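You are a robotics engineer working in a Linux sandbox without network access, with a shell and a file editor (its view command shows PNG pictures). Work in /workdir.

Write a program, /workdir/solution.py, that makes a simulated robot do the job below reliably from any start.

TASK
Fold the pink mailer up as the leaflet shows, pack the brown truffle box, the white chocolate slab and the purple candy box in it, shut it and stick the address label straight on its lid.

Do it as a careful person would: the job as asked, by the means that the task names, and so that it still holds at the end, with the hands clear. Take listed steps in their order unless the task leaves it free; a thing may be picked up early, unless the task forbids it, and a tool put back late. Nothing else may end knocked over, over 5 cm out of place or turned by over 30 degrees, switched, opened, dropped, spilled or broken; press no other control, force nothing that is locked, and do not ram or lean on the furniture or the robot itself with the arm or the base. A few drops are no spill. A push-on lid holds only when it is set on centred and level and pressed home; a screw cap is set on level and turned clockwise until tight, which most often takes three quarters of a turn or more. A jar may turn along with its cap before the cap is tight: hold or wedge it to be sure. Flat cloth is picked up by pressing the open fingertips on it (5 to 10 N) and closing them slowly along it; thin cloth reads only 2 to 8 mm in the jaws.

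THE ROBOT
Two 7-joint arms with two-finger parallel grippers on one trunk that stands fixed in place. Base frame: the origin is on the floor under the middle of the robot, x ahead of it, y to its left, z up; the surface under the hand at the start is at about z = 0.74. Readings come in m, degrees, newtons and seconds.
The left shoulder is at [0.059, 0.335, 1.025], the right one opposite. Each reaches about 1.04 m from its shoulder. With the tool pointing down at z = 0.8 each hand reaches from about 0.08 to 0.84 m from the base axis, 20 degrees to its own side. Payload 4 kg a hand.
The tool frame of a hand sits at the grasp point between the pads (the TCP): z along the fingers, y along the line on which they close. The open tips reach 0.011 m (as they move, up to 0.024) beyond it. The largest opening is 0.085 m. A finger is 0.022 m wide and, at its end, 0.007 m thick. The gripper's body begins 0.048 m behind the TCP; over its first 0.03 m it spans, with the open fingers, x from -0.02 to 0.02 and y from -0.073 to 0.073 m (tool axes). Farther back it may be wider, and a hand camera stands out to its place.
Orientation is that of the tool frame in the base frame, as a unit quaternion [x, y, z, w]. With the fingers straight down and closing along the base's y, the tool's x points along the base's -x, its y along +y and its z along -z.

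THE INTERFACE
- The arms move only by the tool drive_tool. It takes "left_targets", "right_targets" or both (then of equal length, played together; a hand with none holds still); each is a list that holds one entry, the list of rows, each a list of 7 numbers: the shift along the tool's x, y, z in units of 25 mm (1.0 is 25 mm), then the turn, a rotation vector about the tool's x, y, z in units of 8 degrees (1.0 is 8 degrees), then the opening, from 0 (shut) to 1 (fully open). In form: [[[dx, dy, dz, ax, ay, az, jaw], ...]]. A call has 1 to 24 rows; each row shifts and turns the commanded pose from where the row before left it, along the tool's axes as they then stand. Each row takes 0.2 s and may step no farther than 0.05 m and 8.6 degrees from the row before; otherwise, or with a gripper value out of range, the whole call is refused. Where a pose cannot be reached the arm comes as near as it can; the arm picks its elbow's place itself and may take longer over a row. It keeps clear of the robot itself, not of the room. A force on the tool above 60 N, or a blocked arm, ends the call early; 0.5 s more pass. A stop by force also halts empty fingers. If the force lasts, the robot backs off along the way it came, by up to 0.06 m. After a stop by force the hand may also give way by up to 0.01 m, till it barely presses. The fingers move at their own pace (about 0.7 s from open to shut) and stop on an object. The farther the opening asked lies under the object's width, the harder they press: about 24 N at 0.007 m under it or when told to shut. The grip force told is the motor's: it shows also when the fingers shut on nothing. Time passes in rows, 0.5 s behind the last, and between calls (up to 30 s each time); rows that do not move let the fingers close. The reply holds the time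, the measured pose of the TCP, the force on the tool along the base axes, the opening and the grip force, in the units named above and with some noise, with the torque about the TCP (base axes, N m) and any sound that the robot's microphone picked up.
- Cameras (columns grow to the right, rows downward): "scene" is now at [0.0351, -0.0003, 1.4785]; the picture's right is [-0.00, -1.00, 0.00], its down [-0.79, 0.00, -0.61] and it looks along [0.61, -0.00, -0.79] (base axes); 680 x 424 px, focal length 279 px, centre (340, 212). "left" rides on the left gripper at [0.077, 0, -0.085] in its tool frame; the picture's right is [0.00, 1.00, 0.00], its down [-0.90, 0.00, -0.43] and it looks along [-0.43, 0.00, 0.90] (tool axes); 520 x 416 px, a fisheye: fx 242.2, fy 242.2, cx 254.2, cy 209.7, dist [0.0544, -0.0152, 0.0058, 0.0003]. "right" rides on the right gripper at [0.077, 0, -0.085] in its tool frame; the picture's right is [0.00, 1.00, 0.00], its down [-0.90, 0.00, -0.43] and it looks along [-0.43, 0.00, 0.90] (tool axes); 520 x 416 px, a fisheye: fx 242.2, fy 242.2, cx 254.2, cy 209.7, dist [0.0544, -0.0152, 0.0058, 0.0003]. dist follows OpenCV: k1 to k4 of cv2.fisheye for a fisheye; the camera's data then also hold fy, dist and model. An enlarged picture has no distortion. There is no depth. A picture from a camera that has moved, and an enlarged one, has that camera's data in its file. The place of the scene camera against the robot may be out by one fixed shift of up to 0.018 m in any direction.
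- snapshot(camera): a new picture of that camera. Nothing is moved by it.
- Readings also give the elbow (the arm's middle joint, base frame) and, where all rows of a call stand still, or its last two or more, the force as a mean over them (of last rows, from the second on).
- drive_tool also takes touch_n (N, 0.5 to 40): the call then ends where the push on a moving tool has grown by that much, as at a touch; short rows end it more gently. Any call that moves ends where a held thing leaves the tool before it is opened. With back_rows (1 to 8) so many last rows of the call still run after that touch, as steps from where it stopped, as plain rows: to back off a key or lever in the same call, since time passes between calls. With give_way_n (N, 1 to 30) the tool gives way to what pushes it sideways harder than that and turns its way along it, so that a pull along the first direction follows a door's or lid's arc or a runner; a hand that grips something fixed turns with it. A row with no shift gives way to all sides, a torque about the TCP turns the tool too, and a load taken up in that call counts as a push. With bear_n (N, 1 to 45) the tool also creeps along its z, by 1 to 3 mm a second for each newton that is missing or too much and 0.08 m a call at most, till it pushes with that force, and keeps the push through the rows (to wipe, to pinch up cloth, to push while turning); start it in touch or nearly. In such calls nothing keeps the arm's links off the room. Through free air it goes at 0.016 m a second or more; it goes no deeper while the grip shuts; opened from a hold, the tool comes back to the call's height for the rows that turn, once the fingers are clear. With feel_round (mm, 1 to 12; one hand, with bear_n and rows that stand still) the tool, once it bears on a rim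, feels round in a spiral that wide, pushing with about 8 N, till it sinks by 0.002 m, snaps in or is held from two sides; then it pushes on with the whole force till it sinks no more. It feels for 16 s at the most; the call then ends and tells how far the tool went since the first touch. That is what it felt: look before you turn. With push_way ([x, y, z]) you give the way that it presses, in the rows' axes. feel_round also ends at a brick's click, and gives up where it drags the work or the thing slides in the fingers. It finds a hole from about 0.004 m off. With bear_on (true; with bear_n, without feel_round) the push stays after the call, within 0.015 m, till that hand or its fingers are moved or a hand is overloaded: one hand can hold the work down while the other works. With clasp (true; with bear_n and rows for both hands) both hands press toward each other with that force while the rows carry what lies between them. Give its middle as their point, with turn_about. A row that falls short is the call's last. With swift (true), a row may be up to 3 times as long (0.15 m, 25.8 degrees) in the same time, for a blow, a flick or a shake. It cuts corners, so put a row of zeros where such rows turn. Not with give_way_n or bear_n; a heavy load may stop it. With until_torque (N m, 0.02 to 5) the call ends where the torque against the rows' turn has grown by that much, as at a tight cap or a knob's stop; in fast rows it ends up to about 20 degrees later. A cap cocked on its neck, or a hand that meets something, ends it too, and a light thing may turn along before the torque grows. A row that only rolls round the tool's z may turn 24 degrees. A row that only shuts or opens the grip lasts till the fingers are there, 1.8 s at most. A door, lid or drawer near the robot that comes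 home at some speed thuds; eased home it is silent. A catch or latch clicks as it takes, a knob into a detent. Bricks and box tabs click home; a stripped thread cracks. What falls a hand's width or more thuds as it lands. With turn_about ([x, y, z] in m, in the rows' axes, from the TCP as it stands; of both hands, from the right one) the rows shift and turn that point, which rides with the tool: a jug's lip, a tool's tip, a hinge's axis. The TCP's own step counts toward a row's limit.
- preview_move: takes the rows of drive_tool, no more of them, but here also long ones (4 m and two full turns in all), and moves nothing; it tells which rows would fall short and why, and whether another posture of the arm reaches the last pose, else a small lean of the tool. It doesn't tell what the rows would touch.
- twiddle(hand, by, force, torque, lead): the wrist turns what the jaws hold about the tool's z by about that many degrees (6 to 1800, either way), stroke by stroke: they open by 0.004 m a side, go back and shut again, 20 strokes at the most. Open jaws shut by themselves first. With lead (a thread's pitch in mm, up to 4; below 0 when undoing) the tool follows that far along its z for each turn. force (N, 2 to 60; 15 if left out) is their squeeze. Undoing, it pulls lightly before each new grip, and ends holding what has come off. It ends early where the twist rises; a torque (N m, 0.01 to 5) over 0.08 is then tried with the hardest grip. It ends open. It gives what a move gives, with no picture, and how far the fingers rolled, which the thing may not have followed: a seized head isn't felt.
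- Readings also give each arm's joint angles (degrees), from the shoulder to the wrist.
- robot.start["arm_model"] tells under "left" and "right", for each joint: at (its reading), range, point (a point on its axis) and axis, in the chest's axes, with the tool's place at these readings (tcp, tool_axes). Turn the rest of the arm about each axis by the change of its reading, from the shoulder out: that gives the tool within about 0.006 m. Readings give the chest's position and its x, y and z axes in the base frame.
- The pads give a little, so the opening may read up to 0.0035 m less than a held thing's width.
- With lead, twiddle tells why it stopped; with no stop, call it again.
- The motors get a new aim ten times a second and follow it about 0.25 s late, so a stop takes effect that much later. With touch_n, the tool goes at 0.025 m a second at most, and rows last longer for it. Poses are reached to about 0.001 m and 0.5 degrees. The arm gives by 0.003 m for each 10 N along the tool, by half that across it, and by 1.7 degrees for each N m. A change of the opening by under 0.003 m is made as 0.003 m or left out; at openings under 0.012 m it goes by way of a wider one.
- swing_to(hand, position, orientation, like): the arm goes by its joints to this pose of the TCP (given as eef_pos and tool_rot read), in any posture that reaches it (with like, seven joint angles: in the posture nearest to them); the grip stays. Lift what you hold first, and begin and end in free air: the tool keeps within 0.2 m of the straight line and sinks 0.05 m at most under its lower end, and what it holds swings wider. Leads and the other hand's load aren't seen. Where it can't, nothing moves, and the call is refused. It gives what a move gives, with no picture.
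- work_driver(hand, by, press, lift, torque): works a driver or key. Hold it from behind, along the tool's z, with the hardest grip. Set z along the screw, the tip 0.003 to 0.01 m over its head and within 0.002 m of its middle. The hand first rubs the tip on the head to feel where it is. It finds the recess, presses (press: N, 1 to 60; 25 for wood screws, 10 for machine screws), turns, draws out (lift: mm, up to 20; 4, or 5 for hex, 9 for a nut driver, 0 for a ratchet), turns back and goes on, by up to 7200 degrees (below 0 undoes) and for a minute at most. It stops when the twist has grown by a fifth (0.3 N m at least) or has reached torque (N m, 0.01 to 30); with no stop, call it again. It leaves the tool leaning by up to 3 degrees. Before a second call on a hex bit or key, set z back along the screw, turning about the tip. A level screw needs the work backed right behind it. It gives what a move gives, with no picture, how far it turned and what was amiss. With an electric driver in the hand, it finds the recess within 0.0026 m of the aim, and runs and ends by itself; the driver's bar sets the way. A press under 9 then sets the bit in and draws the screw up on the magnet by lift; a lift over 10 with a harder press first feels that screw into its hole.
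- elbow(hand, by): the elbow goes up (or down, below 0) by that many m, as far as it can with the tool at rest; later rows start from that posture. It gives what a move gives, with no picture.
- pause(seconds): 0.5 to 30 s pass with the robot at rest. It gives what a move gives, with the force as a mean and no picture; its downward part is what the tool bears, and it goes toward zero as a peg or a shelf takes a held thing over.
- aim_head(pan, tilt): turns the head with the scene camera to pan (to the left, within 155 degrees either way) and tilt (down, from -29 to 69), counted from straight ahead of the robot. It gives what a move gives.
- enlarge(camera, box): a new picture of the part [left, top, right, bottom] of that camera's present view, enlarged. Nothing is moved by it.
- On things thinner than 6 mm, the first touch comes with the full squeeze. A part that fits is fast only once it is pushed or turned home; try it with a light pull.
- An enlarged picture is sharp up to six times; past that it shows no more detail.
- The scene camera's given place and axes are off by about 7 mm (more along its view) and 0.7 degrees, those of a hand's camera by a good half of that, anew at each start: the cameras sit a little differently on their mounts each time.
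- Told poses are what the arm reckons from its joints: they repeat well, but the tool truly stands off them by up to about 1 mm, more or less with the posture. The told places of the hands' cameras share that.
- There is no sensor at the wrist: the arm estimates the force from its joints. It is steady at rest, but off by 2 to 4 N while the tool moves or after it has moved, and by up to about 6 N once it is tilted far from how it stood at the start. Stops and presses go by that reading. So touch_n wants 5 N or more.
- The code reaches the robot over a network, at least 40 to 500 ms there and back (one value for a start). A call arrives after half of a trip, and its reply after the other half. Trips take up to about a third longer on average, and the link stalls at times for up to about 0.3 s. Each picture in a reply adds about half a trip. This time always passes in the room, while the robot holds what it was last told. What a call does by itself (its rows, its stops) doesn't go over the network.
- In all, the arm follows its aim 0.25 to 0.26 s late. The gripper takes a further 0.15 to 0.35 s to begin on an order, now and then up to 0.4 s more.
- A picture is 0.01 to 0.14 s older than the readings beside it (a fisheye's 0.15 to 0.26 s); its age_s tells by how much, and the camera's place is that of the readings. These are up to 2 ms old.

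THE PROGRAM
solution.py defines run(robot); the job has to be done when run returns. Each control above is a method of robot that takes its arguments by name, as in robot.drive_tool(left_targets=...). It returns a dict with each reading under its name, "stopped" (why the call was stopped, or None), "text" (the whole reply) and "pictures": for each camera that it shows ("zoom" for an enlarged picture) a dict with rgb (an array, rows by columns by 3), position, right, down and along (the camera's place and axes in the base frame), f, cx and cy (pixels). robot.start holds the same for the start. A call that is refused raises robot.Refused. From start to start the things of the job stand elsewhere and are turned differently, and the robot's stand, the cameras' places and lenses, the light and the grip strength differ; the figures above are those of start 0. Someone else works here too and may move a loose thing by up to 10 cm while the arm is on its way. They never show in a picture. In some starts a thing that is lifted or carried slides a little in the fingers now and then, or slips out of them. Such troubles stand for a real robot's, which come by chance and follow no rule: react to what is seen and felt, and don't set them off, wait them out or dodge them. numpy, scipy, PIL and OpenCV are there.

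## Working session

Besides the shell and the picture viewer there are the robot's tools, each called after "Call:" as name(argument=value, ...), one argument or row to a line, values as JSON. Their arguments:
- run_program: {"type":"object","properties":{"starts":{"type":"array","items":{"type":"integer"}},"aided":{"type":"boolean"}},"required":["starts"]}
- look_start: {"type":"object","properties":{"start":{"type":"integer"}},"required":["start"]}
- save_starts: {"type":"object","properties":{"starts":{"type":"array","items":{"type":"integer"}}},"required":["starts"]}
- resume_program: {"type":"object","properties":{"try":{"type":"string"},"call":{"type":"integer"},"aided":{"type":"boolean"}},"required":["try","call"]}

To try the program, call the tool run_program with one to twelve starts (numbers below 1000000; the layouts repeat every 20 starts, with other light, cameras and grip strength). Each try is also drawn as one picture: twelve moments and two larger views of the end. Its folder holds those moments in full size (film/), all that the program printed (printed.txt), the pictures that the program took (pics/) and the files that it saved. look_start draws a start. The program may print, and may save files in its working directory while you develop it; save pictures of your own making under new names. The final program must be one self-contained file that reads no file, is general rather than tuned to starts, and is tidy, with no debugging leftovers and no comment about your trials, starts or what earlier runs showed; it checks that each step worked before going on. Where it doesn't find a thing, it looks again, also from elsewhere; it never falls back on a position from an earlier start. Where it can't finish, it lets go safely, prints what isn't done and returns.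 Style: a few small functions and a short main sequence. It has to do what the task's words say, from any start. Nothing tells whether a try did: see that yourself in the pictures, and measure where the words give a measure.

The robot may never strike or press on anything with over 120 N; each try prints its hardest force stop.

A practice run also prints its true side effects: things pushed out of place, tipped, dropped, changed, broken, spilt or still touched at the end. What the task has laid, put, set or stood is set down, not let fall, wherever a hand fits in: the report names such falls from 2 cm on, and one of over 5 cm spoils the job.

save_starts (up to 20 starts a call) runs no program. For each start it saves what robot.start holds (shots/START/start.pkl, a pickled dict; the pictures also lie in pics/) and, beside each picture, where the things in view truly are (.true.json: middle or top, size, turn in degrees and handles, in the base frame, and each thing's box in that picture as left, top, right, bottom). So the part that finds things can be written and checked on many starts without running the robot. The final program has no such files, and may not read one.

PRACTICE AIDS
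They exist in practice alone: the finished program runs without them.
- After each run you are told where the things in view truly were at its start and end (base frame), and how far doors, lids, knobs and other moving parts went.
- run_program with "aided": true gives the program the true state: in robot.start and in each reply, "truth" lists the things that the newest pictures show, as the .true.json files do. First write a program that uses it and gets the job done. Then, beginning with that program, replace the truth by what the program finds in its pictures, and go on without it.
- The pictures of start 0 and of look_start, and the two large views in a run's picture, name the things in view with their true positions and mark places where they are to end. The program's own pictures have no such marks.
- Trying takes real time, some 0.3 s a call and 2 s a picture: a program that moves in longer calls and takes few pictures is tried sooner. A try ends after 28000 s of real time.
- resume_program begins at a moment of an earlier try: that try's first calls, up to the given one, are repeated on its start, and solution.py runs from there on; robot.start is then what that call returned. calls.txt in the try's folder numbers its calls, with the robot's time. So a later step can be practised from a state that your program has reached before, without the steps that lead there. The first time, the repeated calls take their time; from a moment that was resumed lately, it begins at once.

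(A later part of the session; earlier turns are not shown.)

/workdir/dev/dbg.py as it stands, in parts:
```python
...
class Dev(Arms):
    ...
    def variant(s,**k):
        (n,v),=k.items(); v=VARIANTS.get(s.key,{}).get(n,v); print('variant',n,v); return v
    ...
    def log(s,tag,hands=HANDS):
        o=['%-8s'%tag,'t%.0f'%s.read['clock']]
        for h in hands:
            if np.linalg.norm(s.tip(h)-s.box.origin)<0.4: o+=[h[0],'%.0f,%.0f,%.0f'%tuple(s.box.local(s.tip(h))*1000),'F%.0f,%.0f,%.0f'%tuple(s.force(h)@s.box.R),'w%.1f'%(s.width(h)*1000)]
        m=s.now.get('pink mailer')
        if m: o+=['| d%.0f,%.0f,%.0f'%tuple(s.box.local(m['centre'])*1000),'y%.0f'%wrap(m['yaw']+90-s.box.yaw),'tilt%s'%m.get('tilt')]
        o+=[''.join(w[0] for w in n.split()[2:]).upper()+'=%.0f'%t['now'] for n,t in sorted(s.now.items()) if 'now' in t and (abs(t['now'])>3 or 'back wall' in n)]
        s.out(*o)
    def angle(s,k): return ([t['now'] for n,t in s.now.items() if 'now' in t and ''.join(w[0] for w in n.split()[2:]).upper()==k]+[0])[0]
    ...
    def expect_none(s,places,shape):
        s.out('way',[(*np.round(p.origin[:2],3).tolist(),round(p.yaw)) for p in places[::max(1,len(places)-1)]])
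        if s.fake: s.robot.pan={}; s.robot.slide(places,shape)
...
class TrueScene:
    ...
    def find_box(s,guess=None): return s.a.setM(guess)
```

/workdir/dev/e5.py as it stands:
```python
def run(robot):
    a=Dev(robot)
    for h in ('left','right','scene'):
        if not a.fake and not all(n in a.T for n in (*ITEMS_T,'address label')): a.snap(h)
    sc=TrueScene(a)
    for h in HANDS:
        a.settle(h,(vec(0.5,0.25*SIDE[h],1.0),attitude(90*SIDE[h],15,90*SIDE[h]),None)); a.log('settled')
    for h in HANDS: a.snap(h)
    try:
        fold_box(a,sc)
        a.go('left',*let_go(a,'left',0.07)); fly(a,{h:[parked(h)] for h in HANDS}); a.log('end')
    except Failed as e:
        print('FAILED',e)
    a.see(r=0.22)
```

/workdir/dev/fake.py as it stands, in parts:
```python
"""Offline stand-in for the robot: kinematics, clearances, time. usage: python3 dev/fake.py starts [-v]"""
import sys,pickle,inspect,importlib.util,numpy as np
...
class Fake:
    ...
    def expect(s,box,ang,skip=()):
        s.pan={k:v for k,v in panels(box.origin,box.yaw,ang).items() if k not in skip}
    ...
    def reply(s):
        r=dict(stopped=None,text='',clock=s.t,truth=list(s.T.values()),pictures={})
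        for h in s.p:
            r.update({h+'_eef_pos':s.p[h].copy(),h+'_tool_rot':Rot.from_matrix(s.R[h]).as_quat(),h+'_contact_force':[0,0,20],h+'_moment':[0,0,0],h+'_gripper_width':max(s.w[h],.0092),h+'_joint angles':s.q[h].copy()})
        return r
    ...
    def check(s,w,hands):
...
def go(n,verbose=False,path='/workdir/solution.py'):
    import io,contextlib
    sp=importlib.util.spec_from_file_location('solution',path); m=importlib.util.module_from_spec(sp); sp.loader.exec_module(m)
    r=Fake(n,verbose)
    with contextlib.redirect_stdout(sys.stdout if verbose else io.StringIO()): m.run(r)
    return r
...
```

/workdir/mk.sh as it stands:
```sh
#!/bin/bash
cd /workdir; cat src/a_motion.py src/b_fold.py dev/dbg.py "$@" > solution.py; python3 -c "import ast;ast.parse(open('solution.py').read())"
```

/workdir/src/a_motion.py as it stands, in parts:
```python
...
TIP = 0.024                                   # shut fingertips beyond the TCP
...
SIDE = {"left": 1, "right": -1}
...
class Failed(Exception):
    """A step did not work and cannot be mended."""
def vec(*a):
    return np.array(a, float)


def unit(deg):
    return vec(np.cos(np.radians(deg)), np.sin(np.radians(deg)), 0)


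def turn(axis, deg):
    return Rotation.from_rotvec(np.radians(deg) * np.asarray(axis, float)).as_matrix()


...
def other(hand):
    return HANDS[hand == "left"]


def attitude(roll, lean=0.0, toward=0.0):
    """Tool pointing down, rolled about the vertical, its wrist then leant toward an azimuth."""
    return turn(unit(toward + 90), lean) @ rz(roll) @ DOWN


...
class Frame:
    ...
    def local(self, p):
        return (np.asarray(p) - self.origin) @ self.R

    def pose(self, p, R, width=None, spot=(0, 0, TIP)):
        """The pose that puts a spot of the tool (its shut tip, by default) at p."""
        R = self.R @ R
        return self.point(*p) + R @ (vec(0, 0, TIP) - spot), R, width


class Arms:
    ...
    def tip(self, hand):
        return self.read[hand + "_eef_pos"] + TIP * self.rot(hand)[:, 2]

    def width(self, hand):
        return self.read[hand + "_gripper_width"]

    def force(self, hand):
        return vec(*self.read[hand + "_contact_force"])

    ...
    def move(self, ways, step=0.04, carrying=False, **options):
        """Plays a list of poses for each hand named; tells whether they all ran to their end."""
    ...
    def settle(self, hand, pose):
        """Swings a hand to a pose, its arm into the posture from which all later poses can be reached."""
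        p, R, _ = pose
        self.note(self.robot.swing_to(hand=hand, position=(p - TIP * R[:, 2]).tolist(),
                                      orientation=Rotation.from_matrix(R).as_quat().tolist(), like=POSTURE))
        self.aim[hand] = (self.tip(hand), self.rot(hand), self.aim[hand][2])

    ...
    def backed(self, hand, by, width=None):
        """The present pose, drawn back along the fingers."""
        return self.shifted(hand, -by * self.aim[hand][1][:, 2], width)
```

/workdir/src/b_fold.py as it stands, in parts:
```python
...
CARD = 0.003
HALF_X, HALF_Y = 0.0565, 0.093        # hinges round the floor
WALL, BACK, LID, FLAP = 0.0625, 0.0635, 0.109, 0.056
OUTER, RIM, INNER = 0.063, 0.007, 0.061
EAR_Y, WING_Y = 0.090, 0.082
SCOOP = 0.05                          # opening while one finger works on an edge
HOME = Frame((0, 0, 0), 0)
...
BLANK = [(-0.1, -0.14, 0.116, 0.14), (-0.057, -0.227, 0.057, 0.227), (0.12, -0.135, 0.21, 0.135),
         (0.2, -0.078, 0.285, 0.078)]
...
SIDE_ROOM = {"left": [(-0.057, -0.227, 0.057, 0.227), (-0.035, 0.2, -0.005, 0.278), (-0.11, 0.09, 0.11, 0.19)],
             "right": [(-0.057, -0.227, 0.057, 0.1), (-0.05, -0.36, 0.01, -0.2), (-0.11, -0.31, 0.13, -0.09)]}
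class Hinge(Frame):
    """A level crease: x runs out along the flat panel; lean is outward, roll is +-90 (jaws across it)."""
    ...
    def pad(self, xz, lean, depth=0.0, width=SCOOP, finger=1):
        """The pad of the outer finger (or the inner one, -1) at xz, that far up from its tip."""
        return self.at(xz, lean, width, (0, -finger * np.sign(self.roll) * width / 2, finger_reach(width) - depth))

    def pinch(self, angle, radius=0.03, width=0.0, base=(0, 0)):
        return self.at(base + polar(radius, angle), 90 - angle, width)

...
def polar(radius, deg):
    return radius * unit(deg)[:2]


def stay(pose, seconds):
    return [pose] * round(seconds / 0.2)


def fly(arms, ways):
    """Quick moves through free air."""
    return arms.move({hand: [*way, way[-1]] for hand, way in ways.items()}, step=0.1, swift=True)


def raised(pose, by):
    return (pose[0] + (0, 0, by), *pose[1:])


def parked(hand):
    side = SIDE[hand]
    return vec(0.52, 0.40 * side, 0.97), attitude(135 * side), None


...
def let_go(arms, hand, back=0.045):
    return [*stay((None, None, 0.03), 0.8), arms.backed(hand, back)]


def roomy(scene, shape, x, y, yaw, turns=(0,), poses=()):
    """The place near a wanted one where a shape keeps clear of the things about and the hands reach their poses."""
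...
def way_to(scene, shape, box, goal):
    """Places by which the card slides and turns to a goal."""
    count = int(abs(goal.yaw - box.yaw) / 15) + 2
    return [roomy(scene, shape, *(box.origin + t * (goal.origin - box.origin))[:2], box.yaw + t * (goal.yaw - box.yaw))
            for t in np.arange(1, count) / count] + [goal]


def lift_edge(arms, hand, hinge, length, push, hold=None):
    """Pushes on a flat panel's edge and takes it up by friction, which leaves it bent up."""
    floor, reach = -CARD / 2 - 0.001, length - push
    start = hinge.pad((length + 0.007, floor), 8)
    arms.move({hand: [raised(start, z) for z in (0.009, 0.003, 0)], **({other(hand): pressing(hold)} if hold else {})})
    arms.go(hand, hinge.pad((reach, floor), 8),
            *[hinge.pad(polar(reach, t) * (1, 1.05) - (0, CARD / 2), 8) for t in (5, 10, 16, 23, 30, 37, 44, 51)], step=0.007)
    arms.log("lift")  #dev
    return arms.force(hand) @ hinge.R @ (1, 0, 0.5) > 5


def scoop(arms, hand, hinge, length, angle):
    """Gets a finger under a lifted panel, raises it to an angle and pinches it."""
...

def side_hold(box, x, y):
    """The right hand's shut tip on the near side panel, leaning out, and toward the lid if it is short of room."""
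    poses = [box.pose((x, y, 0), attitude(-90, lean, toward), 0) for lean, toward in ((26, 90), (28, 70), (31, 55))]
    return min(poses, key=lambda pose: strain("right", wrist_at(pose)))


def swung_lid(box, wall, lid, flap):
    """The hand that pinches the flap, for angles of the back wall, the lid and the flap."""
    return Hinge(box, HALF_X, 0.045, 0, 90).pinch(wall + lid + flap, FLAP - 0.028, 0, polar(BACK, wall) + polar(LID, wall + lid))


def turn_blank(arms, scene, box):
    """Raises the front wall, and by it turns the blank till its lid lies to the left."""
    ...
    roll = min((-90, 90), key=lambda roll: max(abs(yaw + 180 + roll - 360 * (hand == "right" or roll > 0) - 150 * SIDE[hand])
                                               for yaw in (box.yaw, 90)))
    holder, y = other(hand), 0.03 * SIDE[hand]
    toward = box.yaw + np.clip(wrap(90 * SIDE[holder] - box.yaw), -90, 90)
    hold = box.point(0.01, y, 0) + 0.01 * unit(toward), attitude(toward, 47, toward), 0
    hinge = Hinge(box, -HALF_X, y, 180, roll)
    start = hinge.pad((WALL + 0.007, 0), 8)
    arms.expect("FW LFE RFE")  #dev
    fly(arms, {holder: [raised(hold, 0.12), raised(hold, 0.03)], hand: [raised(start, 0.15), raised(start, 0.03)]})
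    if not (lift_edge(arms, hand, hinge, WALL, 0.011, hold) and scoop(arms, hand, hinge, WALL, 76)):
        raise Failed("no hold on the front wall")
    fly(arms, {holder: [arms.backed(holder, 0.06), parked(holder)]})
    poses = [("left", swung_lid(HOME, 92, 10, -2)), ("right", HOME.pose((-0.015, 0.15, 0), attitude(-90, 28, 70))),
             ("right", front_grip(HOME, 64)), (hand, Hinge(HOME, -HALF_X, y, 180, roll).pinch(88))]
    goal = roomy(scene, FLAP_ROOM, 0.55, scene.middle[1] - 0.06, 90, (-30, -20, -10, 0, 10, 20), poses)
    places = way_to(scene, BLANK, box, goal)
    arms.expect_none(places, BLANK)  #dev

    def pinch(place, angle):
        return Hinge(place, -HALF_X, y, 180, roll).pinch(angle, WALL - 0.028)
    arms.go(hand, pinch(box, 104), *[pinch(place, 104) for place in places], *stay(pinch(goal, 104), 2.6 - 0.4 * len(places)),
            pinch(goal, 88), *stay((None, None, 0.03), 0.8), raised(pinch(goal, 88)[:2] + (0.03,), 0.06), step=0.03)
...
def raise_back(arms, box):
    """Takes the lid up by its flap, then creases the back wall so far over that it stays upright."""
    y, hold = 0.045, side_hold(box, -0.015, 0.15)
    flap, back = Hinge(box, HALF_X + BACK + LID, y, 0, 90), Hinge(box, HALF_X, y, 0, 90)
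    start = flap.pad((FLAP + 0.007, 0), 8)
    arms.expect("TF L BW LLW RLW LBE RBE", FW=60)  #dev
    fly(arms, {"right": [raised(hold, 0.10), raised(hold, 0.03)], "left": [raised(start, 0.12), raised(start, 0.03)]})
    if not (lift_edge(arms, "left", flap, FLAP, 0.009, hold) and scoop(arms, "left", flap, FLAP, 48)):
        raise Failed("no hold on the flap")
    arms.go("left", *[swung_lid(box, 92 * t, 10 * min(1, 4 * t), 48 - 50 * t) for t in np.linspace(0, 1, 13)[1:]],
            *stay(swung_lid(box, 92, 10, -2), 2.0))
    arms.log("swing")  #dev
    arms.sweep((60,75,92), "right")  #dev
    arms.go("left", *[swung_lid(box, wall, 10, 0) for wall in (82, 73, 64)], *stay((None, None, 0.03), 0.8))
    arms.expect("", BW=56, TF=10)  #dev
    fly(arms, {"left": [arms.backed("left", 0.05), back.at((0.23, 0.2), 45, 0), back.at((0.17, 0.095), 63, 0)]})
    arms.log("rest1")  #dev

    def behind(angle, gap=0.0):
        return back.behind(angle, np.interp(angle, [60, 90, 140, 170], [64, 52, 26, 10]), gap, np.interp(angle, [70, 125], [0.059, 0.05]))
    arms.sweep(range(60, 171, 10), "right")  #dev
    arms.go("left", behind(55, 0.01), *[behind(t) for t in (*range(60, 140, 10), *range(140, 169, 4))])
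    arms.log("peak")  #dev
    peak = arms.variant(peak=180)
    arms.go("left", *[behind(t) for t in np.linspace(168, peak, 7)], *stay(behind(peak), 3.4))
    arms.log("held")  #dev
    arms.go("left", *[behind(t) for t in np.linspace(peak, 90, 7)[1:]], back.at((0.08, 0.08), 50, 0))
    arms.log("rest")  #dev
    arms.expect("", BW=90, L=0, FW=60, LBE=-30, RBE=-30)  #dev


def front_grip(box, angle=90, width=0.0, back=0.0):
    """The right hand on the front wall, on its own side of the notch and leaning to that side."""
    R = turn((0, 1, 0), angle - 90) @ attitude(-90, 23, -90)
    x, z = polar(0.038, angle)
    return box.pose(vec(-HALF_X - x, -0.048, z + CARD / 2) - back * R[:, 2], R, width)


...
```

```bash
cd /workdir
python3 - <<'E'
s=open('src/b_fold.py').read()
old=s[s.index("def front_grip("):]
new='''def front_grip(box, hand, angle=90, width=0.0, back=0.0):
    """A hand on the front wall, on its own side of the notch and leaning to that side."""
    side = SIDE[hand]
    R = turn((0, 1, 0), angle - 90) @ attitude(90 * side, 23, 90 * side)
    x, z = polar(0.038, angle)
    return box.pose(vec(-HALF_X - x, 0.048 * side, z + CARD / 2) - back * R[:, 2], R, width)


def take_front(arms, scene, box, hand, angle):
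    """Pinches the front wall, slides the box by it to where the other hand has room, and holds it down there."""
    worker = other(hand)
    side = SIDE[worker]
    arms.expect("FW")  #dev
    arms.go(hand, front_grip(box, hand, angle, 0.04), *stay(front_grip(box, hand, angle), 1.0))
    arms.log("pinch")  #dev
    if not 0.0015 < arms.width(hand) < 0.005:
        raise Failed("no hold on the front wall")
    poses = [(hand, front_grip(HOME, hand)), (worker, HOME.pose((0.02, 0.06 * side, 0.02), attitude(0, 34, 145 * side))),
             (worker, HOME.pose((-0.09, 0.12 * side, 0.02), attitude(0, 20, 90 * side))),
             (worker, HOME.pose((-0.02, 0.08 * side, 0.1), attitude(0, 14, -90 * side)))]
    goal = roomy(scene, SIDE_ROOM[worker], 0.45, scene.middle[1] + 0.035 - 0.055 * side, 6 * side, (0, 9 * side, -6 * side), poses)
    shape = BLANK[:2] if worker == "left" else SIDE_ROOM[worker][:1]
    places = way_to(scene, shape, box, goal)
    arms.expect_none(places, shape)  #dev
    arms.go(hand, *[front_grip(place, hand) for place in places], raised(front_grip(goal, hand), -0.009), step=0.03)
    arms.log("carried")  #dev
    return goal


def fold_ears(arms, box, hand):
    """Turns in the two ears on a hand's side, each so far that it springs back to a right angle."""
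    side = SIDE[hand]

    def behind(end, angle):
        along, across = turn((0, 0, end * side), angle) @ (0, side, 0), turn((0, 0, end * side), angle) @ (end, 0, 0)
        c, s = np.abs(unit(angle)[:2])
        p = vec(end * HALF_X, side * EAR_Y, 0.023) + 0.038 * along + (CARD / 2 + 0.011 * c + 0.0065 * s) * across
        lean, toward = (np.interp(angle, [70, 110, 160], v) for v in ([52, 40, 34], [92, 125, 145])) if end > 0 else (20, 90)
        return box.pose(p, attitude(12 * side, lean, toward * side), 0, (0, 0, TIP - 0.004))

    def at(x, y, z, lean, toward=90, roll=12):
        return box.pose((x, y * side, z), attitude(roll * side, lean, toward * side), 0)
    c = hand[0].upper()  #dev
    arms.expect("FW")  #dev
    fly(arms, {hand: [at(0.09, 0.22, 0.1, 40, 90, 35), at(0.12, 0.17, 0.05, 52, 85, 20)]})
    arms.go(hand, at(0.115, 0.11, 0.022, 52, 85))
    arms.expect(f"FW {c}BE")  #dev
    arms.go(hand, *[behind(1, t) for t in np.linspace(-20, 172, 10)])
    arms.log("ear", [hand])  #dev
    arms.go(hand, *stay(behind(1, 168), 2.6), *[behind(1, t) for t in (120, 90, 60)], at(0, 0.17, 0.04, 30), at(-0.1, 0.17, 0.035, 20))
    arms.expect(f"FW {c}FE", **{c + "BE": 88})  #dev
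    arms.go(hand, *[behind(-1, t) for t in np.linspace(-35, 160, 10)])
    arms.log("ear", [hand])  #dev
    arms.go(hand, *stay(behind(-1, 160), 2.2), *[behind(-1, t) for t in (120, 90, 60)], at(0, 0.17, 0.04, 30))
    arms.expect("FW BW L", **{c + "FE": 88})  #dev
    arms.log("eared", [hand])  #dev
    # the back wall is pushed upright again, or its ear would not fit under the rim
    arms.go(hand, at(0.05, 0.19, 0.05, 45, 80, 0), *[at(x, y, 0.045, 46, 58, -8) for x, y in
            ((0.1, 0.14), (0.09, 0.076), (0.075, 0.076), (0.068, 0.076), (0.064, 0.076), (0.064, 0.076), (0.085, 0.076), (0.1, 0.15))])
    arms.log("nudged", [hand])  #dev


def side_hinge(box, hand, y=HALF_Y):
    side = SIDE[hand]
    return Hinge(box, -0.02, side * y, 90 * side, -90 * side)


def raise_side(arms, box, hand):
    """Takes a side panel up by its edge and creases its outer wall."""
    inner, outer = side_hinge(box, hand, HALF_Y + OUTER + RIM), side_hinge(box, hand)
    c = hand[0].upper()  #dev
    arms.expect(f"FW {c}IW {c}WT {c}OW")  #dev
    take_edge(arms, hand, inner, INNER, 0.009, 48, "a side wall")

    def swung(wall, panel):
        return outer.pinch(panel, INNER - 0.028, 0, polar(OUTER + RIM - 0.004 * min(1, wall / 30), wall))
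    arms.go(hand, *[swung(t, np.interp(t, [0, 45, 90], [48, 82, 94])) for t in np.linspace(0, 88, 11)[1:]],
            *stay(swung(88, 94), 1.0), swung(75, 86), swung(60, 76), *stay((None, None, 0.03), 0.8))
    arms.log("up", [hand])  #dev
    arms.go(hand, arms.backed(hand, 0.045))
    arms.expect(f"FW {c}IW", **{c + "OW": 45, c + "IW": 18})  #dev


def roll_side(arms, box, hand):
    """Rolls a raised side wall over the ears and squeezes it till its tabs hold; tells whether they do."""
    outer = side_hinge(box, hand)
    c = hand[0].upper()  #dev
    arms.go(hand, outer.at((0.1, 0.14), 20, 0), outer.at((0.12, 0.07), 45, 0), outer.behind(35, 52, 0.008))
    arms.expect(f"FW {c}IW {c}WT {c}OW {c}FE")  #dev

    def inner_pad(*way):
        return [outer.pad((x, z), lean, 0, width, -1) for x, z, lean, width in way]
    arms.go(hand, *[outer.behind(t, np.interp(t, [40, 90], [52, 20])) for t in (45, 55, 65, 75, 85, 90)],
            *inner_pad((0.007, 0.06, 22, 0.012), (0.007, 0.066, 22, 0.03), (0.007, 0.072, 22, 0.045), (0.007, 0.076, 22, 0.05),
                       (0.007, 0.078, 22, 0.05)))
    arms.log("outer", [hand])  #dev
    arms.go(hand, *inner_pad((-0.008, 0.088, 26, 0.05), (-0.025, 0.088, 30, 0.05), (-0.038, 0.076, 30, 0.05),
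                             (-0.042, 0.062, 22, 0.049), (-0.041, 0.044, 13, 0.045), (-0.036, 0.027, 5, 0.039),
                             (-0.032, 0.014, 0, 0.035)), step=0.01)
    arms.log("down", [hand])  #dev
    tilt = arms.variant(tilt=-2)
    for start in (0.035, 0.026, 0.022):
        # the fingers rise as they shut, which lifts the tabs over the floor
        arms.go(hand, *[outer.at((0.002 - max(width, 0.011) / 2, z), tilt, width) for width, z in
                        zip(np.linspace(start, 0.006, 7), np.linspace(0.014, 0.03, 7))], *stay((None, None, 0), 0.4))
        arms.log("squeeze", [hand])  #dev
        if arms.width(hand) < 0.012:
            break
        arms.go(hand, *stay((None, None, 0.028), 0.6), outer.at((-0.012, 0.014), 0, 0.028))
    arms.go(hand, (None, None, 0.013), *stay((None, None, 0.016), 0.4), *stay((None, None, 0.03), 0.4), outer.at((-0.005, 0.1), 0, 0.03))
    arms.log("open", [hand])  #dev
    arms.go(hand, *stay(outer.at((-0.005, 0.095), 0, 0), 0.6), *[outer.at((-0.005, z), 0, 0) for z in (0.075, 0.068, 0.061, 0.055, 0.055, 0.055)])
    arms.log("rim", [hand])  #dev
    locked = abs(outer.local(arms.tip(hand))[2] - 0.0645) < 0.004 and arms.force(hand)[2] > 9
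    arms.go(hand, outer.at((-0.005, 0.11), 0, 0))
    arms.log("locked%d" % locked, [hand])  #dev
    arms.expect("FW", **{c + "OW": 90, c + "IW": 90, c + "WT": 90})  #dev
    return locked or arms.fake  #dev
    return locked


def fold_side(arms, scene, box, hand):
    fold_ears(arms, box, hand)
    raise_side(arms, scene.find_box(box), hand)
    for attempt in range(2):
        box = scene.find_box(box)
        if roll_side(arms, box, hand):
            return box
    raise Failed("a side wall did not lock")


def fold_box(arms, scene):
    box = scene.find_box(turn_blank(arms, scene, scene.find_box()))
    raise_back(arms, box)
    box = scene.find_box(box)
    fly(arms, {"left": [box.pose((0.24, 0.06, 0.16), attitude(90, 25, 0), 0)],
               "right": [arms.backed("right", 0.07), *[front_grip(box, "right", 62, 0.04, back) for back in (0.08, 0.045)]]})
    arms.settle("left", parked("left"))
    box = fold_side(arms, scene, scene.find_box(take_front(arms, scene, box, "right", 62)), "left")
    arms.move({"right": let_go(arms, "right", 0.06), "left": [box.pose((-0.04, 0.09, 0.13), attitude(40, 15, 90), 0.035)]})
    fly(arms, {"right": [box.pose((-0.03, -0.2, 0.14), attitude(-20, 20, -90), 0)], "left": [front_grip(box, "left", 85, 0.04, 0.07)]})
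    box = scene.find_box(box)
    return fold_side(arms, scene, scene.find_box(take_front(arms, scene, box, "left", 85)), "right")
'''
s=s.replace(old,new)
s=s.replace('("right", front_grip(HOME, 64))','("right", front_grip(HOME, "right", 62))')
s=s.replace('''def side_hold(''','''def take_edge(arms, hand, hinge, length, push, angle, what, hold=None):
    """Takes a flat panel up by its edge into a pinch, while the other hand holds the card down."""
    start = hinge.pad((length + 0.007, 0), 8)
    for more in (0, 0.004, 0.007):
        fly(arms, {hand: [raised(start, 0.07), raised(start, 0.03)], **({other(hand): [raised(hold, 0.02)]} if hold and not more else {})})
        lift_edge(arms, hand, hinge, length, push + more, None if more else hold)
        if scoop(arms, hand, hinge, length, angle):
            return
        arms.go(hand, arms.backed(hand, 0.05, SCOOP))
    raise Failed("no hold on " + what)


def side_hold(''')
s=s.replace('''    arms.log("lift")  #dev
    return arms.force(hand) @ hinge.R @ (1, 0, 0.5) > 5
''','''    arms.log("lift")  #dev
''')
s=s.replace('''    fly(arms, {holder: [raised(hold, 0.12), raised(hold, 0.03)], hand: [raised(start, 0.15), raised(start, 0.03)]})
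    if not (lift_edge(arms, hand, hinge, WALL, 0.011, hold) and scoop(arms, hand, hinge, WALL, 76)):
        raise Failed("no hold on the front wall")
''','''    fly(arms, {holder: [raised(hold, 0.12)], hand: [raised(start, 0.15)]})
    take_edge(arms, hand, hinge, WALL, 0.011, 76, "the front wall", hold)
''')
s=s.replace('''    fly(arms, {"right": [raised(hold, 0.10), raised(hold, 0.03)], "left": [raised(start, 0.12), raised(start, 0.03)]})
    if not (lift_edge(arms, "left", flap, FLAP, 0.009, hold) and scoop(arms, "left", flap, FLAP, 48)):
        raise Failed("no hold on the flap")
''','''    fly(arms, {"right": [raised(hold, 0.10)], "left": [raised(start, 0.12)]})
    take_edge(arms, "left", flap, FLAP, 0.012, 48, "the flap", hold)
''')
s=s.replace("y, hold = 0.045, side_hold","y, hold = 0.05, side_hold").replace("Hinge(box, HALF_X, 0.045, 0, 90).pinch","Hinge(box, HALF_X, 0.05, 0, 90).pinch")
s=s.replace("FW=60, LBE=-30, RBE=-30","FW=50, LBE=-42, RBE=-42")
s=s.replace("    peak = arms.variant(peak=180)\n","    peak = 178\n")
open('src/b_fold.py','w').write(s)
f=open('dev/fake.py').read()
f=f.replace("h+'_gripper_width':max(s.w[h],.0092)","h+'_gripper_width':max(s.w[h],.003)")
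open('dev/fake.py','w').write(f)
E
./mk.sh dev/e5.py && time python3 dev/fake.py all
```

```text
time [204, 202, 205, 200, 205, 204, 205, 207, 204, 201, 205, 201, 205, 205, 200, 205, 204, 203, 205, 199]
take_edge:301/lift_edge:278 | left low 1 [4, 6, 7, 10, 15, 16, 18, 0, 2, 5, 8, 9, 12, 13, 17]
fold_side:501/fold_ears:436 | left tip-LBE -0 ALL
fold_side:501/fold_ears:436 | right tip-RBE -0 ALL
top:600 | left link-LWT 1 ALL
top:600 | left link-LIW 1 ALL
take_edge:301/lift_edge:278 | right low 1 [1, 3, 11, 14, 19]
take_edge:301/lift_edge:278 | right link-BW 1 [1, 19]
take_edge:302/scoop:289 | left knuckle-brown truffle box 2 [4, 19]
take_edge:302/scoop:289 | left link-white chocolate slab 5 [6, 14, 9]
top:514 | right j7 margin 3 [7]
top:514 | right wrist-leaflet 0 [7]
take_front:392 | right wrist-leaflet 0 [7]
raise_back:357 | arms 107 [11]
sweep60 | arms 107 [11]
sweep75 | arms 107 [11]
sweep92 | arms 107 [11]
fold_side:501/fold_ears:426 | right j4 margin 2 [14]
take_edge:301/lift_edge:278 | left link-BW 1 [17]
take_edge:302/scoop:289 | left link-brown truffle box 7 [19]
raise_back:363 | left j4 20 [19]
real	1m23.004s
user	2m38.829s
sys	0m5.148s
```

```bash
cd /workdir && echo "VARIANTS={(0.53, 0.32): {'tilt': -4}, (0.34, 0.34): {'tilt': 0}, (0.52, 0.28): {'tilt': 0}}" >> solution.py
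```

```text
(no output)
```

Call:
run_program(
  starts=[11,19,0,4],
  aided=true,
)

```text
start 11: the program ran to its end; ended at 166 s after 55 calls; force stops 0; side effects: gift mailer left inner is still touched; picture: runs/036_start11/film.png
truly, at the start (base frame, m): pink mailer middle [0.426, -0.143, 0.749], turned -50.0 degrees; brown truffle box middle [0.445, 0.264, 0.757], turned 51.0 degrees; pink mailer inside top [0.429, -0.14, 0.751], turned -50.0 degrees; white chocolate slab middle [0.294, 0.257, 0.756], turned -83.0 degrees; purple candy box middle [0.598, 0.162, 0.757], turned 147.0 degrees; address label middle [0.413, -0.44, 0.824], turned -90.0 degrees; pink mailer right outer wall middle [0.506, -0.239, 0.749], turned to 0.0 degrees (shut 90.0, open 0.0); pink mailer right back ear middle [0.566, -0.176, 0.749], turned to 0.0 degrees (shut 90.0, open 0.0); pink mailer right wall top middle [0.528, -0.266, 0.749], turned to -0.0 degrees (shut 90.0, open 0.0); pink mailer right inner wall middle [0.55, -0.292, 0.749], turned to -0.0 degrees (shut 90.0, open 0.0); parcel board middle [0.46, -0.12, 0.744], turned -90.0 degrees; pink mailer back wall middle [0.494, -0.086, 0.749], turned to -0.0 degrees (shut 90.0, open 0.0); pink mailer right front ear middle [0.433, -0.287, 0.749], turned to -0.0 degrees (shut 90.0, open 0.0); pink mailer front wall middle [0.359, -0.199, 0.749], turned to 0.0 degrees (shut 90.0, open 0.0); pink mailer right lid wing middle [0.628, -0.112, 0.749], turned to 0.0 degrees (shut 90.0, open 0.0); pink mailer lid middle [0.56, -0.031, 0.749], turned to 0.0 degrees (shut 90.0, open 0.0)
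truly, at the end (base frame, m): pink mailer middle [0.467, -0.129, 0.762], turned -82.0 degrees; brown truffle box middle [0.445, 0.264, 0.757], turned 51.0 degrees; pink mailer inside top [0.47, -0.129, 0.765], turned -82.0 degrees; white chocolate slab middle [0.294, 0.257, 0.756], turned -83.0 degrees; purple candy box middle [0.598, 0.162, 0.757], turned 147.0 degrees; address label middle [0.413, -0.44, 0.823], turned -90.0 degrees; pink mailer left front ear middle [0.39, -0.053, 0.787], turned to 97.7 degrees (shut 90.0, open 0.0); pink mailer left inner wall middle [0.437, -0.034, 0.826], turned to 75.3 degrees (shut 90.0, open 0.0); pink mailer front wall middle [0.387, -0.141, 0.768], turned to 49.7 degrees (shut 90.0, open 0.0); pink mailer left outer wall middle [0.444, -0.02, 0.787], turned to 55.5 degrees (shut 90.0, open 0.0); pink mailer left wall top middle [0.435, -0.003, 0.816], turned to 35.6 degrees (shut 90.0, open 0.0); pink mailer left back ear middle [0.48, -0.036, 0.801], turned to 89.9 degrees (shut 90.0, open 0.0); parcel board middle [0.46, -0.12, 0.744], turned -90.0 degrees; pink mailer back wall middle [0.517, -0.122, 0.806], turned to 84.2 degrees (shut 90.0, open 0.0); pink mailer lid middle [0.507, -0.123, 0.892], turned to -0.2 degrees (shut 90.0, open 0.0); pink mailer left lid wing middle [0.49, -0.019, 0.892], turned to 2.5 degrees (shut 90.0, open 0.0)
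truly, parts that move: pink mailer right outer wall turns from 90 (shut) to 0 (open) degrees: 0 at the start, 0 to 2.5 on the way, 0.3 at the end; pink mailer right back ear turns from 90 (shut) to 0 (open) degrees: 0 at the start, -38.5 to 0 on the way, -38.5 at the end; pink mailer right wall top turns from 90 (shut) to 0 (open) degrees: -0 at the start, -0 to 0.1 on the way, 0 at the end; pink mailer right inner wall turns from 90 (shut) to 0 (open) degrees: -0 at the start, -0 to 0.1 on the way, 0.1 at the end; pink mailer back wall turns from 90 (shut) to 0 (open) degrees: -0 at the start, -0 to 162.2 on the way, 84.2 at the end; pink mailer right front ear turns from 90 (shut) to 0 (open) degrees: -0 at the start, -0 to -0 on the way, 0 at the end; pink mailer front wall turns from 90 (shut) to 0 (open) degrees: 0 at the start, 0 to 88.9 on the way, 49.7 at the end; pink mailer right lid wing turns from 90 (shut) to 0 (open) degrees: 0 at the start, 0 to 0 on the way, 0 at the end
variant tilt -2
FAILED no hold on the front wall

start 19: the program ran to its end; ended at 153 s after 54 calls; force stops 0; side effects: gift mailer front is still touched; picture: runs/036_start19/film.png
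truly, at the start (base frame, m): pink mailer middle [0.589, -0.028, 0.749], turned -150.0 degrees; brown truffle box middle [0.62, 0.182, 0.757], turned -171.0 degrees; pink mailer inside top [0.591, -0.031, 0.751], turned -150.0 degrees; white chocolate slab middle [0.416, 0.208, 0.756], turned 63.0 degrees; purple candy box middle [0.716, 0.26, 0.757], turned 149.0 degrees; address label middle [0.563, -0.44, 0.824], turned -90.0 degrees; pink mailer right inner wall middle [0.42, -0.123, 0.749], turned to -0.0 degrees (shut 90.0, open 0.0); pink mailer right wall top middle [0.45, -0.107, 0.749], turned to -0.0 degrees (shut 90.0, open 0.0); pink mailer right outer wall middle [0.48, -0.089, 0.749], turned to 0.0 degrees (shut 90.0, open 0.0); pink mailer right back ear middle [0.532, -0.16, 0.749], turned to 0.0 degrees (shut 90.0, open 0.0); pink mailer front wall middle [0.546, 0.049, 0.749], turned to 0.0 degrees (shut 90.0, open 0.0); pink mailer left front ear middle [0.646, 0.104, 0.749], turned to -0.0 degrees (shut 90.0, open 0.0); pink mailer right front ear middle [0.446, -0.009, 0.749], turned to -0.0 degrees (shut 90.0, open 0.0); pink mailer right lid wing middle [0.584, -0.232, 0.749], turned to 0.0 degrees (shut 90.0, open 0.0); parcel board middle [0.61, -0.12, 0.744], turned -90.0 degrees; pink mailer back wall middle [0.632, -0.104, 0.749], turned to -0.0 degrees (shut 90.0, open 0.0)
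truly, at the end (base frame, m): pink mailer middle [0.539, -0.146, 0.749], turned -82.0 degrees; brown truffle box middle [0.62, 0.182, 0.757], turned -171.0 degrees; pink mailer inside top [0.543, -0.145, 0.751], turned -82.0 degrees; white chocolate slab middle [0.416, 0.208, 0.756], turned 63.0 degrees; purple candy box middle [0.716, 0.26, 0.757], turned 149.0 degrees; address label middle [0.563, -0.44, 0.824], turned -90.0 degrees; pink mailer left front ear middle [0.466, -0.065, 0.788], turned to 88.3 degrees (shut 90.0, open 0.0); pink mailer front wall middle [0.461, -0.158, 0.771], turned to 43.9 degrees (shut 90.0, open 0.0); pink mailer left inner wall middle [0.523, -0.035, 0.817], turned to 70.2 degrees (shut 90.0, open 0.0); pink mailer left outer wall middle [0.522, -0.032, 0.772], turned to 45.5 degrees (shut 90.0, open 0.0); pink mailer left wall top middle [0.519, -0.009, 0.798], turned to 32.6 degrees (shut 90.0, open 0.0); pink mailer left back ear middle [0.562, -0.052, 0.783], turned to 89.5 degrees (shut 90.0, open 0.0); pink mailer right front ear middle [0.479, -0.271, 0.77], turned to -0.0 degrees (shut 90.0, open 0.0); pink mailer back wall middle [0.6, -0.137, 0.781], turned to 81.8 degrees (shut 90.0, open 0.0); pink mailer left lid wing middle [0.595, -0.031, 0.867], turned to 4.1 degrees (shut 90.0, open 0.0); pink mailer right inner wall middle [0.568, -0.338, 0.75], turned to 0.1 degrees (shut 90.0, open 0.0)
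truly, parts that move: pink mailer right inner wall turns from 90 (shut) to 0 (open) degrees: -0 at the start, -0 to 0.1 on the way, 0.1 at the end; pink mailer right wall top turns from 90 (shut) to 0 (open) degrees: -0 at the start, -0 to 0.1 on the way, 0.1 at the end; pink mailer right outer wall turns from 90 (shut) to 0 (open) degrees: 0 at the start, 0 to 0.9 on the way, 0.2 at the end; pink mailer right back ear turns from 90 (shut) to 0 (open) degrees: 0 at the start, -36.7 to 0 on the way, -36.6 at the end; pink mailer front wall turns from 90 (shut) to 0 (open) degrees: 0 at the start, 0 to 103.4 on the way, 43.9 at the end; pink mailer left front ear turns from 90 (shut) to 0 (open) degrees: -0 at the start, -0 to 159.3 on the way, 88.3 at the end; pink mailer right front ear turns from 90 (shut) to 0 (open) degrees: -0 at the start, -0 to -0 on the way, -0 at the end; pink mailer right lid wing turns from 90 (shut) to 0 (open) degrees: 0 at the start, 0 to 0.1 on the way, 0.1 at the end
variant tilt -2
FAILED no hold on the front wall

start 0: the program ran to its end; ended at 227 s after 78 calls; force stops 0; side effects: none; picture: runs/036_start0/film.png
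truly, at the start (base frame, m): pink mailer middle [0.515, -0.07, 0.749], turned -90.0 degrees; brown truffle box middle [0.516, 0.278, 0.757], turned -104.0 degrees; pink mailer inside top [0.519, -0.07, 0.751], turned -90.0 degrees; white chocolate slab middle [0.74, 0.191, 0.756], turned -23.0 degrees; purple candy box middle [0.744, 0.277, 0.757], turned 39.0 degrees; address label middle [0.563, -0.39, 0.824], turned -90.0 degrees; pink mailer front wall middle [0.427, -0.07, 0.749], turned to 0.0 degrees (shut 90.0, open 0.0); pink mailer left inner wall middle [0.515, 0.124, 0.749], turned to -0.0 degrees (shut 90.0, open 0.0); pink mailer right front ear middle [0.428, -0.185, 0.749], turned to -0.0 degrees (shut 90.0, open 0.0); pink mailer right outer wall middle [0.515, -0.195, 0.749], turned to 0.0 degrees (shut 90.0, open 0.0); pink mailer left wall top middle [0.515, 0.09, 0.749], turned to -0.0 degrees (shut 90.0, open 0.0); pink mailer right wall top middle [0.515, -0.23, 0.749], turned to -0.0 degrees (shut 90.0, open 0.0); pink mailer left outer wall middle [0.515, 0.055, 0.749], turned to 0.0 degrees (shut 90.0, open 0.0); pink mailer right inner wall middle [0.515, -0.264, 0.749], turned to -0.0 degrees (shut 90.0, open 0.0); pink mailer left front ear middle [0.428, 0.045, 0.749], turned to -0.0 degrees (shut 90.0, open 0.0); pink mailer back wall middle [0.603, -0.07, 0.749], turned to -0.0 degrees (shut 90.0, open 0.0)
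truly, at the end (base frame, m): pink mailer middle [0.502, 0.02, 0.749], turned -96.0 degrees; brown truffle box middle [0.516, 0.278, 0.757], turned -104.0 degrees; pink mailer inside top [0.506, 0.019, 0.751], turned -96.0 degrees; white chocolate slab middle [0.74, 0.191, 0.756], turned -23.0 degrees; purple candy box middle [0.744, 0.277, 0.757], turned 39.0 degrees; address label middle [0.564, -0.39, 0.823], turned -90.0 degrees; label feeder middle [0.622, -0.39, 0.785], turned -90.0 degrees; pink mailer left lid wing middle [0.567, 0.118, 0.868], turned to -0.0 degrees (shut 90.0, open 0.0); pink mailer right lid wing middle [0.545, -0.091, 0.868], turned to -0.1 degrees (shut 90.0, open 0.0); pink mailer left wall top middle [0.511, 0.109, 0.813], turned to 86.4 degrees (shut 90.0, open 0.0); pink mailer left outer wall middle [0.512, 0.113, 0.781], turned to 89.6 degrees (shut 90.0, open 0.0); pink mailer left front ear middle [0.48, 0.112, 0.78], turned to 89.5 degrees (shut 90.0, open 0.0); pink mailer left inner wall middle [0.511, 0.105, 0.782], turned to 92.9 degrees (shut 90.0, open 0.0); pink mailer left back ear middle [0.542, 0.106, 0.779], turned to 89.5 degrees (shut 90.0, open 0.0); red checked napkin middle [0.793, 0.463, 0.76], its own corners [[0.688, 0.487, 0.741], [0.743, 0.412, 0.741], [0.754, 0.384, 0.741], [0.904, 0.533, 0.741]], 26% lying open; pink mailer right wall top middle [0.492, -0.07, 0.813], turned to 86.4 degrees (shut 90.0, open 0.0)
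truly, parts that move: pink mailer front wall turns from 90 (shut) to 0 (open) degrees: 0 at the start, 0 to 91.2 on the way, 89.5 at the end; pink mailer left inner wall turns from 90 (shut) to 0 (open) degrees: -0 at the start, -0 to 109.2 on the way, 92.9 at the end; pink mailer right front ear turns from 90 (shut) to 0 (open) degrees: -0 at the start, -0 to 159.5 on the way, 89.5 at the end; pink mailer right outer wall turns from 90 (shut) to 0 (open) degrees: 0 at the start, -0.2 to 90.4 on the way, 89.6 at the end; pink mailer left wall top turns from 90 (shut) to 0 (open) degrees: -0 at the start, -0.2 to 99.2 on the way, 86.4 at the end; pink mailer right wall top turns from 90 (shut) to 0 (open) degrees: -0 at the start, -0 to 98.6 on the way, 86.4 at the end; pink mailer left outer wall turns from 90 (shut) to 0 (open) degrees: 0 at the start, -4.9 to 90.4 on the way, 89.6 at the end; pink mailer right inner wall turns from 90 (shut) to 0 (open) degrees: -0 at the start, -0 to 110.1 on the way, 92.9 at the end
variant tilt 0
variant tilt 0

start 4: the program ran to its end; ended at 174 s after 54 calls; force stops 0; side effects: gift mailer left inner is still touched; picture: runs/036_start4/film.png
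truly, at the start (base frame, m): pink mailer middle [0.465, -0.02, 0.749], turned -90.0 degrees; brown truffle box middle [0.53, 0.318, 0.757], turned -133.0 degrees; pink mailer inside top [0.469, -0.02, 0.751], turned -90.0 degrees; white chocolate slab middle [0.688, 0.226, 0.756], turned 98.0 degrees; purple candy box middle [0.64, 0.358, 0.757], turned 137.0 degrees; address label middle [0.513, -0.34, 0.824], turned -90.0 degrees; pink mailer right back ear middle [0.552, -0.135, 0.749], turned to 0.0 degrees (shut 90.0, open 0.0); pink mailer right outer wall middle [0.465, -0.145, 0.749], turned to 0.0 degrees (shut 90.0, open 0.0); pink mailer right wall top middle [0.465, -0.18, 0.749], turned to -0.0 degrees (shut 90.0, open 0.0); pink mailer right inner wall middle [0.465, -0.214, 0.749], turned to -0.0 degrees (shut 90.0, open 0.0); pink mailer right lid wing middle [0.64, -0.125, 0.749], turned to 0.0 degrees (shut 90.0, open 0.0); pink mailer back wall middle [0.553, -0.02, 0.749], turned to -0.0 degrees (shut 90.0, open 0.0); label feeder middle [0.571, -0.34, 0.785], turned -90.0 degrees; pink mailer right front ear middle [0.378, -0.135, 0.749], turned to -0.0 degrees (shut 90.0, open 0.0); parcel board middle [0.56, -0.02, 0.744], turned -90.0 degrees; pink mailer lid middle [0.639, -0.02, 0.749], turned to 0.0 degrees (shut 90.0, open 0.0)
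truly, at the end (base frame, m): pink mailer middle [0.462, -0.04, 0.763], turned -81.0 degrees; brown truffle box middle [0.53, 0.318, 0.757], turned -133.0 degrees; pink mailer inside top [0.465, -0.04, 0.765], turned -81.0 degrees; white chocolate slab middle [0.688, 0.226, 0.756], turned 98.0 degrees; purple candy box middle [0.64, 0.358, 0.757], turned 137.0 degrees; address label middle [0.513, -0.34, 0.823], turned -90.0 degrees; pink mailer left front ear middle [0.384, 0.035, 0.787], turned to 98.8 degrees (shut 90.0, open 0.0); pink mailer left inner wall middle [0.431, 0.054, 0.827], turned to 68.3 degrees (shut 90.0, open 0.0); pink mailer front wall middle [0.382, -0.052, 0.768], turned to 48.8 degrees (shut 90.0, open 0.0); pink mailer left outer wall middle [0.439, 0.069, 0.788], turned to 55.4 degrees (shut 90.0, open 0.0); pink mailer left wall top middle [0.429, 0.085, 0.816], turned to 42.5 degrees (shut 90.0, open 0.0); pink mailer left back ear middle [0.473, 0.052, 0.802], turned to 90.5 degrees (shut 90.0, open 0.0); pink mailer back wall middle [0.511, -0.032, 0.807], turned to 84.9 degrees (shut 90.0, open 0.0); pink mailer lid middle [0.499, -0.034, 0.893], turned to -0.3 degrees (shut 90.0, open 0.0); pink mailer left lid wing middle [0.482, 0.07, 0.893], turned to 2.5 degrees (shut 90.0, open 0.0); pink mailer right lid wing middle [0.515, -0.138, 0.893], turned to 0.2 degrees (shut 90.0, open 0.0)
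truly, parts that move: pink mailer right back ear turns from 90 (shut) to 0 (open) degrees: 0 at the start, -39.6 to 0.3 on the way, -39.5 at the end; pink mailer right outer wall turns from 90 (shut) to 0 (open) degrees: 0 at the start, 0 to 2.4 on the way, 0.3 at the end; pink mailer right wall top turns from 90 (shut) to 0 (open) degrees: -0 at the start, -0 to 0.1 on the way, 0.1 at the end; pink mailer right inner wall turns from 90 (shut) to 0 (open) degrees: -0 at the start, -0 to 0.1 on the way, 0.1 at the end; pink mailer right lid wing turns from 90 (shut) to 0 (open) degrees: 0 at the start, 0 to 0.3 on the way, 0.2 at the end; pink mailer back wall turns from 90 (shut) to 0 (open) degrees: -0 at the start, -0.1 to 162.4 on the way, 84.9 at the end; pink mailer right front ear turns from 90 (shut) to 0 (open) degrees: -0 at the start, -0 to -0 on the way, 0 at the end; pink mailer lid turns from 90 (shut) to 0 (open) degrees: 0 at the start, -1 to 5.8 on the way, -0.3 at the end
variant tilt -4
FAILED no hold on the front wall
```

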